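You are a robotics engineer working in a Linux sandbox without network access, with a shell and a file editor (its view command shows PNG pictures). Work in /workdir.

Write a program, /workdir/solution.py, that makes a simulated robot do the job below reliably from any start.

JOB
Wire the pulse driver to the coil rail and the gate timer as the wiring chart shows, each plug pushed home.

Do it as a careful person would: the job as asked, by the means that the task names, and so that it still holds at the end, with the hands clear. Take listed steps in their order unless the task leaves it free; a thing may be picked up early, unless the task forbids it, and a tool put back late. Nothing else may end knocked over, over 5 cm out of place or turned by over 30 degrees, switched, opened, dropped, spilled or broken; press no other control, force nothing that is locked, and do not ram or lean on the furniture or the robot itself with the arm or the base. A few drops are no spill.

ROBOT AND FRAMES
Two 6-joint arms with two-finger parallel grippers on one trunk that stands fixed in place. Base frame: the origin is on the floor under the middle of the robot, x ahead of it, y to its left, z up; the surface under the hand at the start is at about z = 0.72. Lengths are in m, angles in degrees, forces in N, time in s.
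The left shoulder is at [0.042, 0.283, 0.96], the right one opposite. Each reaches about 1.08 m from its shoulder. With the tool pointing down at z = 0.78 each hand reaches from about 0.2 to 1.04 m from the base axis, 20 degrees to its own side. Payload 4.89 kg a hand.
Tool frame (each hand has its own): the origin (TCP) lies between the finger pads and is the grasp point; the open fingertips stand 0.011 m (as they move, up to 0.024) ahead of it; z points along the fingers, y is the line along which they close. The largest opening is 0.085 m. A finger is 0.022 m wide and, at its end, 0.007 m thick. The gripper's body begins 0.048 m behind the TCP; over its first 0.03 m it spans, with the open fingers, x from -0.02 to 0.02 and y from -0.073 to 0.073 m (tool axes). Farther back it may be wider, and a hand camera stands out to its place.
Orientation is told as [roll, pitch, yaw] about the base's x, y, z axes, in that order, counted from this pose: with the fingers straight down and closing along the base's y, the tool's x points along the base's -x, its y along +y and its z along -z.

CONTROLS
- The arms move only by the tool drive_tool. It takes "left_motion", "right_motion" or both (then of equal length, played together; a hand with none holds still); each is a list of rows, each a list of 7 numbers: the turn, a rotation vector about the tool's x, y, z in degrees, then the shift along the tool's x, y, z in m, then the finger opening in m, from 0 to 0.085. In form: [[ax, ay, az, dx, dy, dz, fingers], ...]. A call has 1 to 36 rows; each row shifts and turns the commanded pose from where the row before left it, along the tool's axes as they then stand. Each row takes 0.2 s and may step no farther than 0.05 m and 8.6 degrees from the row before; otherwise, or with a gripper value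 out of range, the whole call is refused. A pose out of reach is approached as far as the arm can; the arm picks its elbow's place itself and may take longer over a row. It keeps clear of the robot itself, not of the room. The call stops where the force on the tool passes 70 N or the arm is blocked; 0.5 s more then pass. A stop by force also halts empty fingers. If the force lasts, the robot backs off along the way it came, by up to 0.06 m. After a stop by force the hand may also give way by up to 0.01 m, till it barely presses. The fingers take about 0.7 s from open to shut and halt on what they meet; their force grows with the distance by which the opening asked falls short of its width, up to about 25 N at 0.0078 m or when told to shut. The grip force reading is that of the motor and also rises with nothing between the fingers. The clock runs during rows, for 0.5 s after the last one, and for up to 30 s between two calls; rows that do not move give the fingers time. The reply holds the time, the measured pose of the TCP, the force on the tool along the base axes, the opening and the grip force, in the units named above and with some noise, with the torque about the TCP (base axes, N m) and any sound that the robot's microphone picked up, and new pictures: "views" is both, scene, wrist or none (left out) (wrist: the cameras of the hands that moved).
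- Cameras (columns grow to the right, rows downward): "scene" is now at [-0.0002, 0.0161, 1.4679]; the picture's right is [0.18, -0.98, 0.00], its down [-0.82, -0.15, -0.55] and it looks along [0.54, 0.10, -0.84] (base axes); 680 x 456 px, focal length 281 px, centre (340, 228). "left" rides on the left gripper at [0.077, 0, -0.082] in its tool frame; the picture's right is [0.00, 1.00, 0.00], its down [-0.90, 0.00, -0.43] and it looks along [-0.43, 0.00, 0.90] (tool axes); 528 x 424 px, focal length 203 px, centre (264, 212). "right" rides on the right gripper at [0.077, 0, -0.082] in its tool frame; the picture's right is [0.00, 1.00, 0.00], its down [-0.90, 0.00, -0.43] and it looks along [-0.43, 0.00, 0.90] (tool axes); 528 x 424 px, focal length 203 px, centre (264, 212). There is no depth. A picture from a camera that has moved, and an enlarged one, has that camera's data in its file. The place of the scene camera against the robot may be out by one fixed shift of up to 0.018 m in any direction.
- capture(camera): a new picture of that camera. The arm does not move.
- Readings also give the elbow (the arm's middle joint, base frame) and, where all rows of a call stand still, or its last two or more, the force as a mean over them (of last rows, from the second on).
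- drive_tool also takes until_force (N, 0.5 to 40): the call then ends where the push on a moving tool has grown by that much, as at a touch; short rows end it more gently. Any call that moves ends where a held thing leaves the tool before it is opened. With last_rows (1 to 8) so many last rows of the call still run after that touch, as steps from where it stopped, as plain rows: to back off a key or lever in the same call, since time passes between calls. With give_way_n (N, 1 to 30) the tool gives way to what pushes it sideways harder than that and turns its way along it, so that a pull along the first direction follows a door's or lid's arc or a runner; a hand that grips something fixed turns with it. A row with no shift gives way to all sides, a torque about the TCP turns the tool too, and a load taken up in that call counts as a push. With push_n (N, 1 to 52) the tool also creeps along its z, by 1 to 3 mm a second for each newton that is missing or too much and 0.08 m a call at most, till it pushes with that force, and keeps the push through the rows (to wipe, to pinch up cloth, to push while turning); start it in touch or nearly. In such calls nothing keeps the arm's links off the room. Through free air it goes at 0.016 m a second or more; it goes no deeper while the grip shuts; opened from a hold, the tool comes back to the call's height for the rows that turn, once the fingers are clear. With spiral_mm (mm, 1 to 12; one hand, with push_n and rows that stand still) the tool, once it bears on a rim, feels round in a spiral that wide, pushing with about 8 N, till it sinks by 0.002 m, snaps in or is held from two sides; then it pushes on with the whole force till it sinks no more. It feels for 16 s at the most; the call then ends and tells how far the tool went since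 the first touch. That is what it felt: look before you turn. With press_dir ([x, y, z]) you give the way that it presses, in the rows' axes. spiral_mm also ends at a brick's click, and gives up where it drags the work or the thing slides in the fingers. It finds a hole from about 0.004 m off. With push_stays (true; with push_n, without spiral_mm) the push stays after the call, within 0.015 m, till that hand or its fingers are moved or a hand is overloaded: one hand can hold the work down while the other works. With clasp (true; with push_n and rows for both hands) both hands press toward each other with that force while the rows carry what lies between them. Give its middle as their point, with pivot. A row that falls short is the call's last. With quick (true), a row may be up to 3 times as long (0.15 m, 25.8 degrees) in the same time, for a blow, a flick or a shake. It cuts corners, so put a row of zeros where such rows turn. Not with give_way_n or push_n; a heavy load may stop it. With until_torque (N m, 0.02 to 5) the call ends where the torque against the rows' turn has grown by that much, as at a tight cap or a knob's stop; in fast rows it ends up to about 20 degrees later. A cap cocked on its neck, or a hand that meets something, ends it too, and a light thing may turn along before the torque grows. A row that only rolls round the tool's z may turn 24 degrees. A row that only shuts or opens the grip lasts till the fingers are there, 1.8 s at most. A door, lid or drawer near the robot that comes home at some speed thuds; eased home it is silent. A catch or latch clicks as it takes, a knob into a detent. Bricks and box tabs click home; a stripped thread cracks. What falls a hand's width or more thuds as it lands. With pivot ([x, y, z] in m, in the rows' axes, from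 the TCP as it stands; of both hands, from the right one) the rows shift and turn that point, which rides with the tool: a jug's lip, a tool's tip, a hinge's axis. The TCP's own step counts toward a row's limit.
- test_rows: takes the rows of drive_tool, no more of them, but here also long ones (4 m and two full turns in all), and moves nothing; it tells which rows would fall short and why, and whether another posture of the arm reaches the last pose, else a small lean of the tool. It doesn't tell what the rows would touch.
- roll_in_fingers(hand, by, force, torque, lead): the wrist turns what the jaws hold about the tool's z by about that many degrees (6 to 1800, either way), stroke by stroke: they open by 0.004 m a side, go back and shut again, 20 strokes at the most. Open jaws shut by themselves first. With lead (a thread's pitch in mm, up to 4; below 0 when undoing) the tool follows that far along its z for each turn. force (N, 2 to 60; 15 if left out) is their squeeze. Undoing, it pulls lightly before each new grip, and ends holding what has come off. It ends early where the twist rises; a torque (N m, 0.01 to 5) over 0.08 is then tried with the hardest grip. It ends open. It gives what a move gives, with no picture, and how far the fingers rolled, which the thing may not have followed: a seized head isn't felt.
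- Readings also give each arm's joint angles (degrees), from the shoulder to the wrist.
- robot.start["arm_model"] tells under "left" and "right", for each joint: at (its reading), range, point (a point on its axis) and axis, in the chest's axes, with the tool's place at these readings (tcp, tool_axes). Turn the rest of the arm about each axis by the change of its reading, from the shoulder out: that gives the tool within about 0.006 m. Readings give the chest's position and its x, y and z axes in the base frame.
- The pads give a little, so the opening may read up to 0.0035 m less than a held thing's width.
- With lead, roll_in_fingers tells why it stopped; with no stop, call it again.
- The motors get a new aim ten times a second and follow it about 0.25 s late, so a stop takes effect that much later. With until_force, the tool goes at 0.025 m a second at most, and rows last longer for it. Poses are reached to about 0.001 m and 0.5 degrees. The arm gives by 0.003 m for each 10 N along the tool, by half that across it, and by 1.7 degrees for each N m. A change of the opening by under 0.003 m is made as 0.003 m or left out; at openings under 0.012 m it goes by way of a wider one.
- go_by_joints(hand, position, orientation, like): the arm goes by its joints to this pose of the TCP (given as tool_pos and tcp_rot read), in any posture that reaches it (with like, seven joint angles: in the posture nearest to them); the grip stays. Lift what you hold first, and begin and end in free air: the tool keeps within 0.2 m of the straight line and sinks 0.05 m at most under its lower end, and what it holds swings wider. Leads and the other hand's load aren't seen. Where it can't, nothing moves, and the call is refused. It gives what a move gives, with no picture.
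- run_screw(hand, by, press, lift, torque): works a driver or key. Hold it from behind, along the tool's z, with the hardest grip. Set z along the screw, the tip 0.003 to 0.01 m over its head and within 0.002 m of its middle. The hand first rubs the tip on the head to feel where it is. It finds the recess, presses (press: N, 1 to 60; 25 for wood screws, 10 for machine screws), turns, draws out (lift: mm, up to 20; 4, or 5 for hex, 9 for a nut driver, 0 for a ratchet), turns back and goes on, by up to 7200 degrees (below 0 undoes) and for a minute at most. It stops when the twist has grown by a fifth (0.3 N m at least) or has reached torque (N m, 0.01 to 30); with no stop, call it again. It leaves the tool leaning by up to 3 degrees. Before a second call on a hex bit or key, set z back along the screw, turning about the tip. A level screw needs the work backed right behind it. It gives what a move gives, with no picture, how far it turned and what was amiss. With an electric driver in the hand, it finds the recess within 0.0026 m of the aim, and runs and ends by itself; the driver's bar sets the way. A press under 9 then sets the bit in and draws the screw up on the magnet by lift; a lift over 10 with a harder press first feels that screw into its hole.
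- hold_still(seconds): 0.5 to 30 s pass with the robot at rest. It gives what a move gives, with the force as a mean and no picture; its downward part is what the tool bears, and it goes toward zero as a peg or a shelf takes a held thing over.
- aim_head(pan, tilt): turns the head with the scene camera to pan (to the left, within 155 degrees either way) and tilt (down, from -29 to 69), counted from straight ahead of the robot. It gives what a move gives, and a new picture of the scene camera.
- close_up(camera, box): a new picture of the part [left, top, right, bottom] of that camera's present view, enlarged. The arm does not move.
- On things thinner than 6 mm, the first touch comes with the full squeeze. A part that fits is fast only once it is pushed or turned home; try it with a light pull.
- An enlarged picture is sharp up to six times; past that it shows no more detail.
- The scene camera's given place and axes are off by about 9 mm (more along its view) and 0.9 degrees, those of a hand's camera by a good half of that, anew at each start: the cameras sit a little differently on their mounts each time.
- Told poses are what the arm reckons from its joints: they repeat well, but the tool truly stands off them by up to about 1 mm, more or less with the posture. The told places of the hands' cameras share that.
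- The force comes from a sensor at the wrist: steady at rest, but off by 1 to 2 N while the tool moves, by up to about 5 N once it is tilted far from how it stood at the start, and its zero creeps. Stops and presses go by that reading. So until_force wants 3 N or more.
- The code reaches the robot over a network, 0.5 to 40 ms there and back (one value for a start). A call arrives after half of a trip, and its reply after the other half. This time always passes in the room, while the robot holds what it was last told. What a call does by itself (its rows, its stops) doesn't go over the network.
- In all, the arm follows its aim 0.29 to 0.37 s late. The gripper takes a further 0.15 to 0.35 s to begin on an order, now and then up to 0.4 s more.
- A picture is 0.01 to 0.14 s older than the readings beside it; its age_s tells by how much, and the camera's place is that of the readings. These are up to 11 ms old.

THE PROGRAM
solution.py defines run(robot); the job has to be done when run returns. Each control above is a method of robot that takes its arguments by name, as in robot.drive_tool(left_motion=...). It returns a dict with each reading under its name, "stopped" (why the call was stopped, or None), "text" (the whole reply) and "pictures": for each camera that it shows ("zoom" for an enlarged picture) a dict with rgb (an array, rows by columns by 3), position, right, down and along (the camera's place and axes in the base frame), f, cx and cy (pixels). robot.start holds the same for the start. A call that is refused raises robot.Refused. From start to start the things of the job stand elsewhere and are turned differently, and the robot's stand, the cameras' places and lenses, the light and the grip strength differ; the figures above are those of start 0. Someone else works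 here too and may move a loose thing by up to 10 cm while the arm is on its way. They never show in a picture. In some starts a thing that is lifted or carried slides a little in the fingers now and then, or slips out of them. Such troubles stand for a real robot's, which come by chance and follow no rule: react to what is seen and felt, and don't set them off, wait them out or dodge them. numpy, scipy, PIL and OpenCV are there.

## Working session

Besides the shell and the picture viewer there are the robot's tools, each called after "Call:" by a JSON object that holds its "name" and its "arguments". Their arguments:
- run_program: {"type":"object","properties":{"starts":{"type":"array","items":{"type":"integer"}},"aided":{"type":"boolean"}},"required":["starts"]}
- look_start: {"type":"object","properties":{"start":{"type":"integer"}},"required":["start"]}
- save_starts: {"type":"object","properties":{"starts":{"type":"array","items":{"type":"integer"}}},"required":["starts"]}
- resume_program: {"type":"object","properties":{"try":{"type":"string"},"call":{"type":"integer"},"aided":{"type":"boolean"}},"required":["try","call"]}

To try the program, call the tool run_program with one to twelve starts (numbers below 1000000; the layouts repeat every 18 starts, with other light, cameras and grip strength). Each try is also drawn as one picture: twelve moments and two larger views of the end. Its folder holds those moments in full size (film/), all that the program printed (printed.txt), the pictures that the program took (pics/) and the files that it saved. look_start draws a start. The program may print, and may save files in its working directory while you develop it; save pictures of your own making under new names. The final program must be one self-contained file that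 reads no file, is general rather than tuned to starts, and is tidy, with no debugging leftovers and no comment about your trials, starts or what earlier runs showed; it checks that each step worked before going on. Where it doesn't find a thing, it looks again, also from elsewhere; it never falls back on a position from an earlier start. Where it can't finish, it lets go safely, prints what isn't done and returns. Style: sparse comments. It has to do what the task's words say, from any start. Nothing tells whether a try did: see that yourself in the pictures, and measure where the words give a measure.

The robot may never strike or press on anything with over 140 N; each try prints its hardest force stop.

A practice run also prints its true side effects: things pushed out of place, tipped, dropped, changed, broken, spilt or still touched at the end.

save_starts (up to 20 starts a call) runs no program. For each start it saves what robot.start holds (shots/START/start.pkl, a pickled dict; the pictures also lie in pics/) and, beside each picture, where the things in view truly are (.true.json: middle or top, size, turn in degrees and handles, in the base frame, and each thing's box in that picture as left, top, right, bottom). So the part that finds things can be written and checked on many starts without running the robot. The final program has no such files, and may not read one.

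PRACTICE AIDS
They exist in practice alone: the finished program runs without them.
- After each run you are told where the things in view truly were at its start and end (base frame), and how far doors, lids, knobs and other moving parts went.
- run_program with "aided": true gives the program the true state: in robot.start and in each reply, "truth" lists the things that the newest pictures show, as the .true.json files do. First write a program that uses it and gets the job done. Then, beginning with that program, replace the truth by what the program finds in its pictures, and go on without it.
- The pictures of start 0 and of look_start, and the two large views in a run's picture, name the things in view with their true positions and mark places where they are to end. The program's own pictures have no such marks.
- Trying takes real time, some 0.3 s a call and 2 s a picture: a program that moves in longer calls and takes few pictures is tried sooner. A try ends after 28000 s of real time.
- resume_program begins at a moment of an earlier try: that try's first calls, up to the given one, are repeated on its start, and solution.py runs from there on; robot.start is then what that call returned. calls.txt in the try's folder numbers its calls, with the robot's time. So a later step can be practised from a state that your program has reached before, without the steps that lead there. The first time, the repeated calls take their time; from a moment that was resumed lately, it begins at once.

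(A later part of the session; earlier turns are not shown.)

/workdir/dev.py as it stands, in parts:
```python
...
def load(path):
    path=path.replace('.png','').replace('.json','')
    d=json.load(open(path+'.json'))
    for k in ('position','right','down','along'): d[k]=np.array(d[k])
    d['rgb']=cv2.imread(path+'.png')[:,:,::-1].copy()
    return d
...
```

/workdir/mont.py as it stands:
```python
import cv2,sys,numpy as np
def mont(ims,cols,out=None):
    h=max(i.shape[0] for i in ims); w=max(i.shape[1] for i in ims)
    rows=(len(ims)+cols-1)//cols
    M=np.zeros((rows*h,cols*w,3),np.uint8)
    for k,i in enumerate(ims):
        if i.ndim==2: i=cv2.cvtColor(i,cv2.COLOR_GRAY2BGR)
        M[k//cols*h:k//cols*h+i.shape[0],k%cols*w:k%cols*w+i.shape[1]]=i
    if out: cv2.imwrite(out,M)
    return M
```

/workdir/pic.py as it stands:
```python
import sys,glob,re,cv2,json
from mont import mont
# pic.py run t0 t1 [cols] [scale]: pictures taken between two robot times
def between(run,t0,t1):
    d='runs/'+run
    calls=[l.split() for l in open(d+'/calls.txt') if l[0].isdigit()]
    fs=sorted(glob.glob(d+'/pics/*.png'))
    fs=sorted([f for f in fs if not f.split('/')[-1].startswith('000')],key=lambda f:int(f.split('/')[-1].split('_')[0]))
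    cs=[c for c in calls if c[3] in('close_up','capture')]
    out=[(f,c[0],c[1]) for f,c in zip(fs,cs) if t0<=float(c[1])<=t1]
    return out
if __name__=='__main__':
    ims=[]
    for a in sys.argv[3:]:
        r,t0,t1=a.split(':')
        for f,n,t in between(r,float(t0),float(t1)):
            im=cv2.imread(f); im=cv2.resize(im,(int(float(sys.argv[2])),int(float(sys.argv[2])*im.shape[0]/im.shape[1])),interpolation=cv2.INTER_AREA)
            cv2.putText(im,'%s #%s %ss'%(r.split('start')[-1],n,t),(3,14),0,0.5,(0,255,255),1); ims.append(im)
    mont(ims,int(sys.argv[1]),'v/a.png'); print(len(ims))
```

View /workdir/v/a.png

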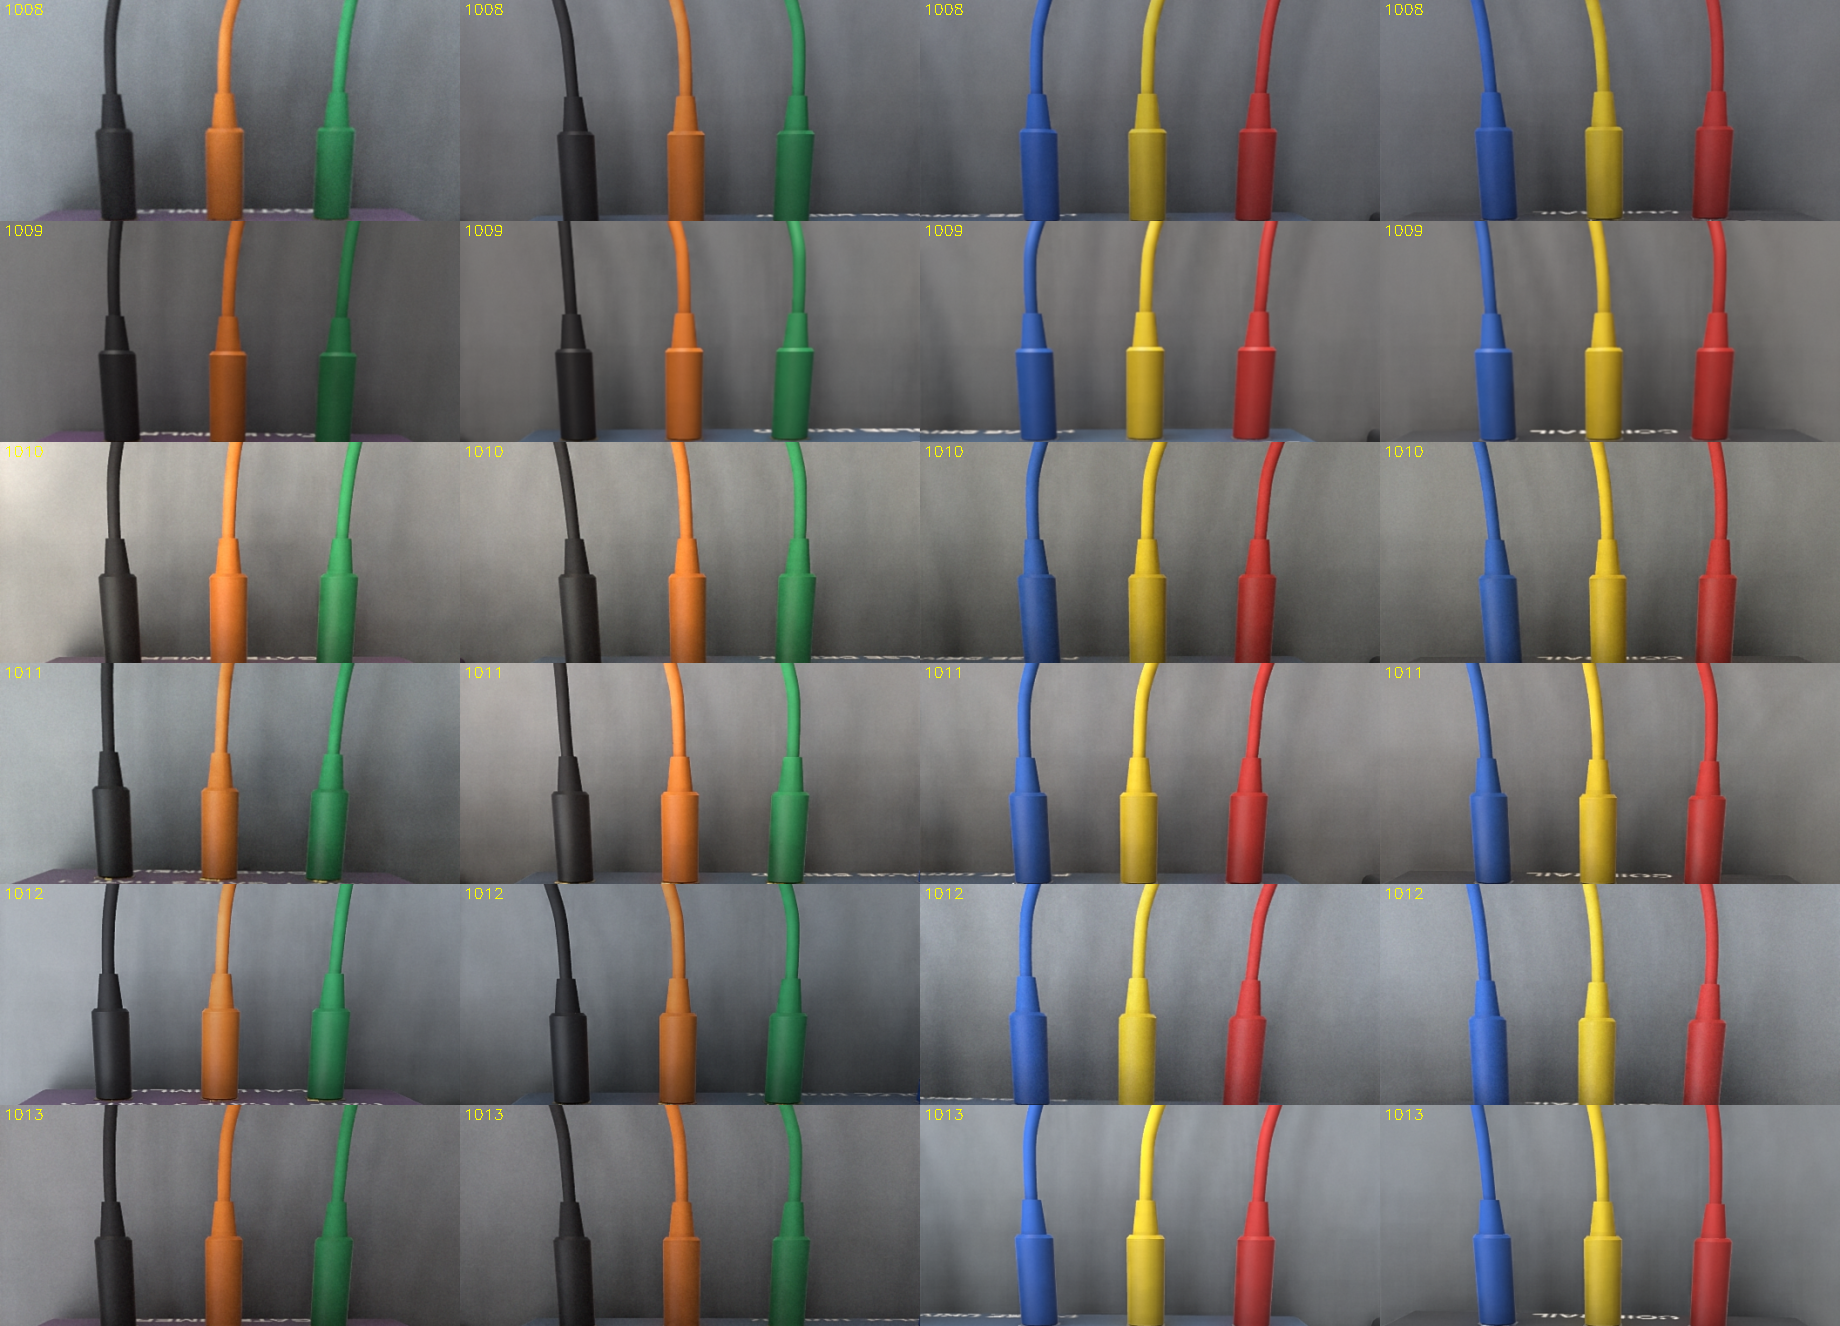

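View /workdir/v/b.png

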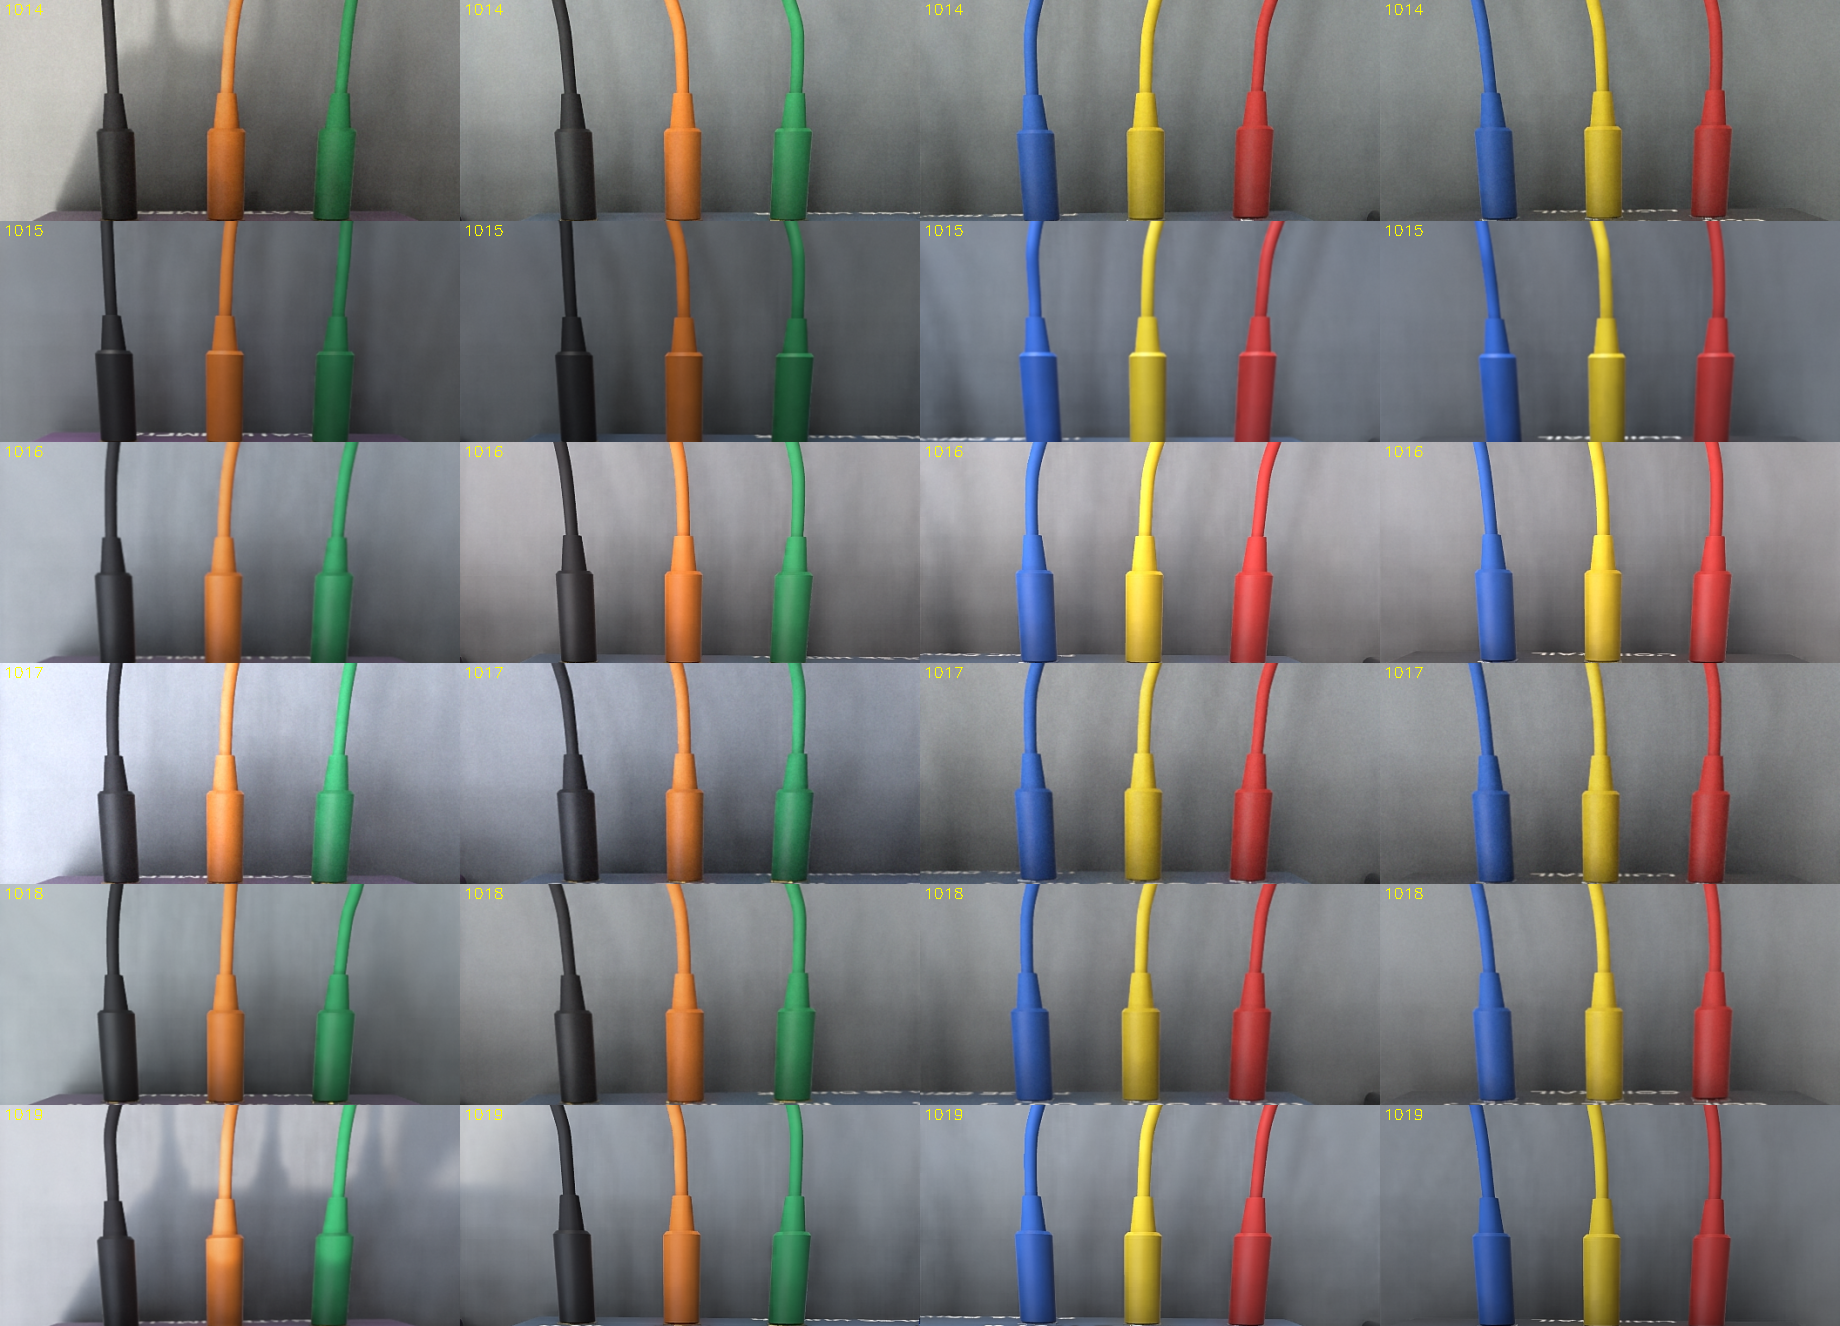

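View /workdir/runs/024_start1015/film.png

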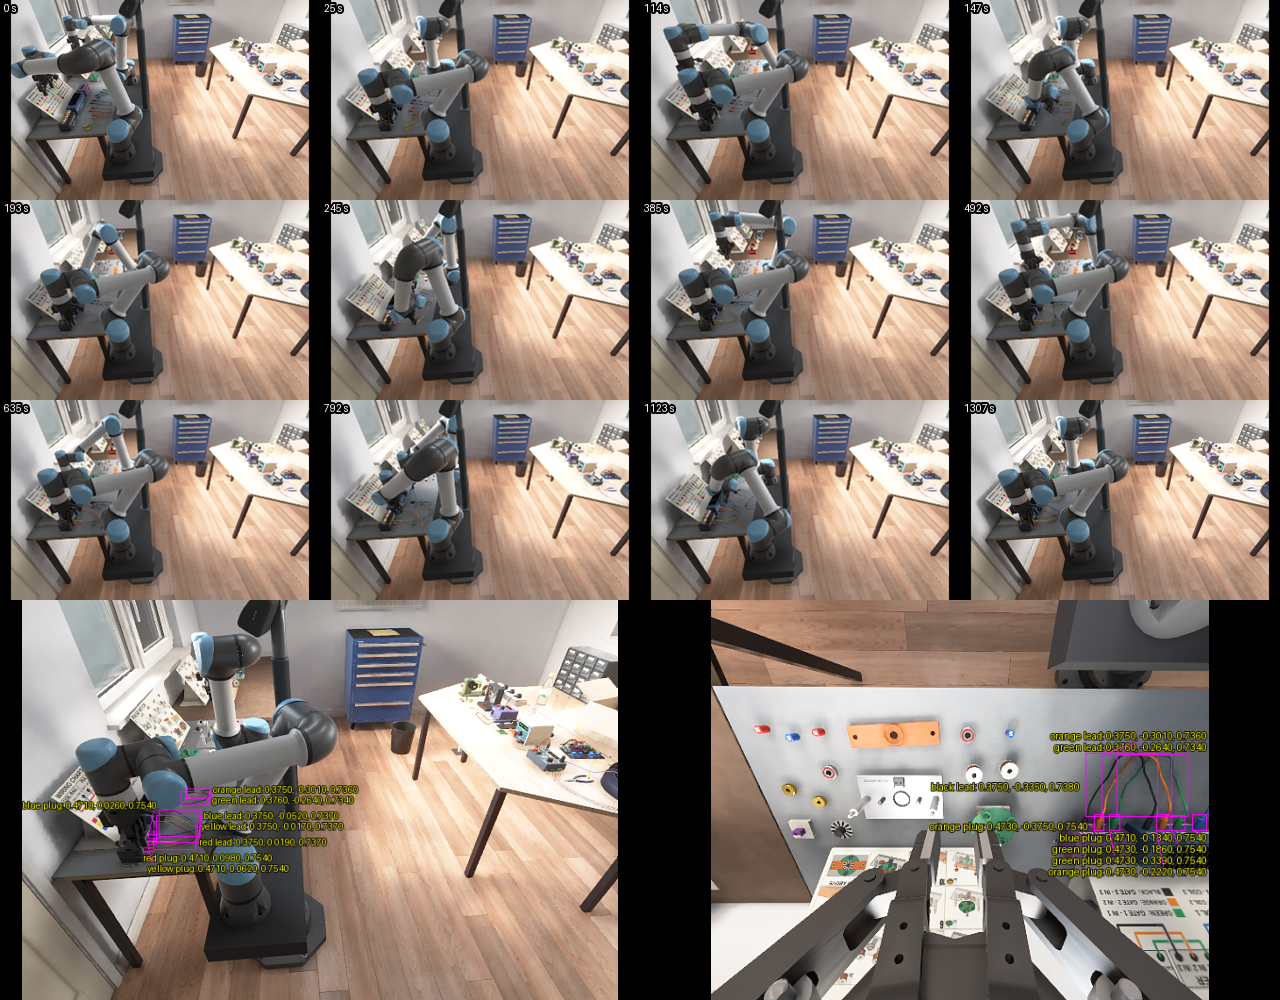

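```bash
cd /workdir; d=runs/024_start1015; head -5 $d/calls.txt; python3 - <<'EOF'
import sys,json,cv2,numpy as np
sys.path.insert(0,'.')
from pic import between
from mont import mont
L=between('024_start1015',0,2000)
ov=[]
for f,n,t in L:
    j=json.load(open(f[:-4]+'.json'))
    z=j['position'][2]
    if z>1.07 and float(t)>10: ov.append((f,n,t))
print(len(ov),[ (n,t) for f,n,t in ov[::2]])
ims=[]
for (f,n,t),(g,_,_) in zip(ov[::2],ov[1::2]):
    a,b=cv2.imread(f),cv2.imread(g)
    im=np.hstack([cv2.resize(b,(310,249),interpolation=cv2.INTER_AREA),cv2.resize(a,(310,249),interpolation=cv2.INTER_AREA)])
    cv2.putText(im,'#%s %ss'%(n,t),(3,14),0,0.5,(0,255,255),1); ims.append(im)
mont(ims,3,'v/a.png')
EOF
```

```text
1 2.3 s drive_tool
2 2.4 s close_up
3 2.6 s close_up
4 4.6 s drive_tool
5 4.6 s close_up
55 [('18', '17.6'), ('21', '19.6'), ('36', '76.1'), ('50', '135.1'), ('79', '201.7'), ('109', '292.9'), ('139', '350.8'), ('153', '404.3'), ('167', '452.9'), ('182', '507.0'), ('199', '532.8'), ('216', '559.6'), ('231', '618.2'), ('247', '638.9'), ('261', '691.1'), ('281', '715.0'), ('295', '767.6'), ('322', '814.8'), ('337', '867.5'), ('351', '919.9'), ('365', '971.4'), ('383', '995.7'), ('398', '1012.2'), ('415', '1032.3'), ('429', '1083.8'), ('456', '1131.3'), ('483', '1180.5'), ('498', '1237.0')]
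```

View /workdir/v/a.png

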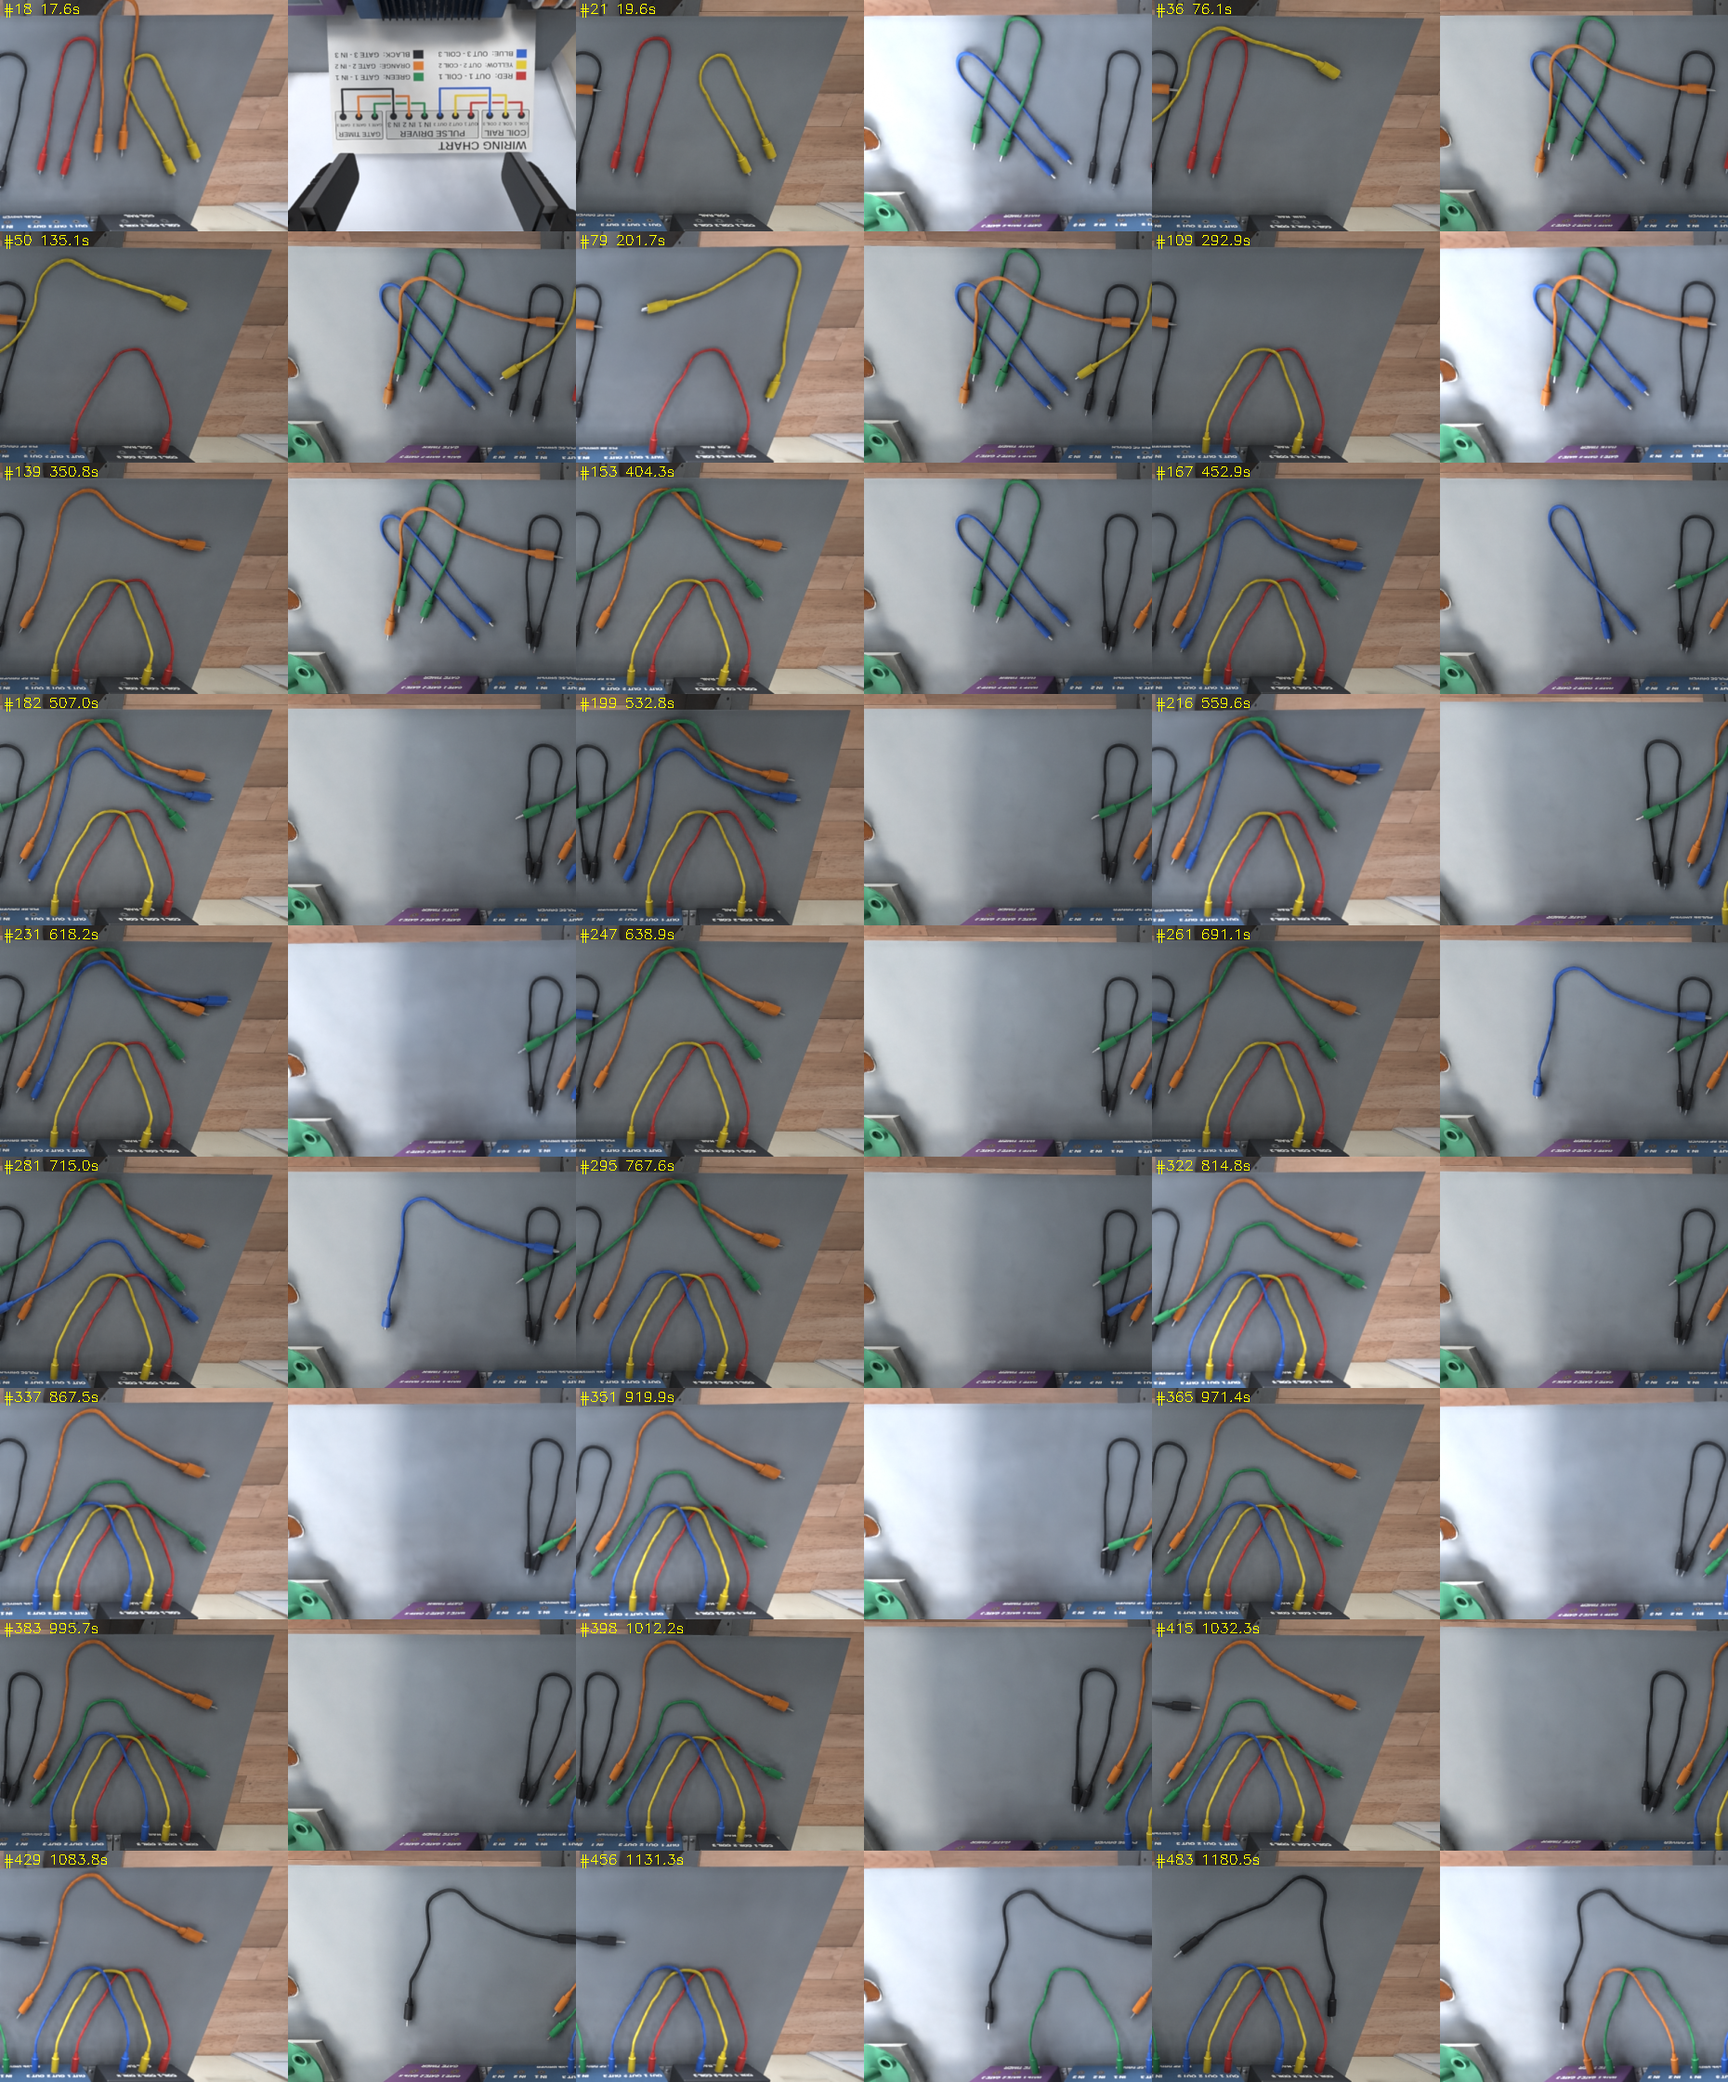

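```bash
cd /workdir; python3 pic.py 4 450 024_start1015:453:506 024_start1015:508:516 024_start1015:534:543 024_start1015:620:632 024_start1015:972:980 024_start1015:996:1000 024_start1015:1013:1020; awk '$2>=450 && $2<=545' runs/024_start1015/calls.txt | tr '\n' ';'
```

```text
9
164 450.0 s drive_tool;165 452.8 s drive_tool;166 452.9 s close_up;167 452.9 s close_up;168 455.8 s drive_tool;169 455.8 s close_up;170 457.8 s drive_tool;171 460.2 s drive_tool;172 461.6 s drive_tool;173 461.6 s close_up;174 484.0 s drive_tool;175 491.8 s drive_tool;176 494.1 s drive_tool;177 501.1 s drive_tool;178 503.3 s drive_tool;179 504.7 s drive_tool;180 506.9 s drive_tool;181 507.0 s close_up;182 507.0 s close_up;183 510.7 s drive_tool;184 513.4 s drive_tool;185 513.4 s close_up;186 515.4 s drive_tool;187 517.0 s drive_tool;188 520.5 s drive_tool;189 520.5 s close_up;190 522.2 s drive_tool;191 522.3 s close_up;192 525.6 s drive_tool;193 528.8 s drive_tool;194 528.9 s close_up;195 530.6 s drive_tool;196 530.6 s close_up;197 532.7 s drive_tool;198 532.7 s close_up;199 532.8 s close_up;200 537.2 s drive_tool;201 539.8 s drive_tool;202 539.9 s close_up;203 541.8 s drive_tool;204 543.5 s drive_tool;
```

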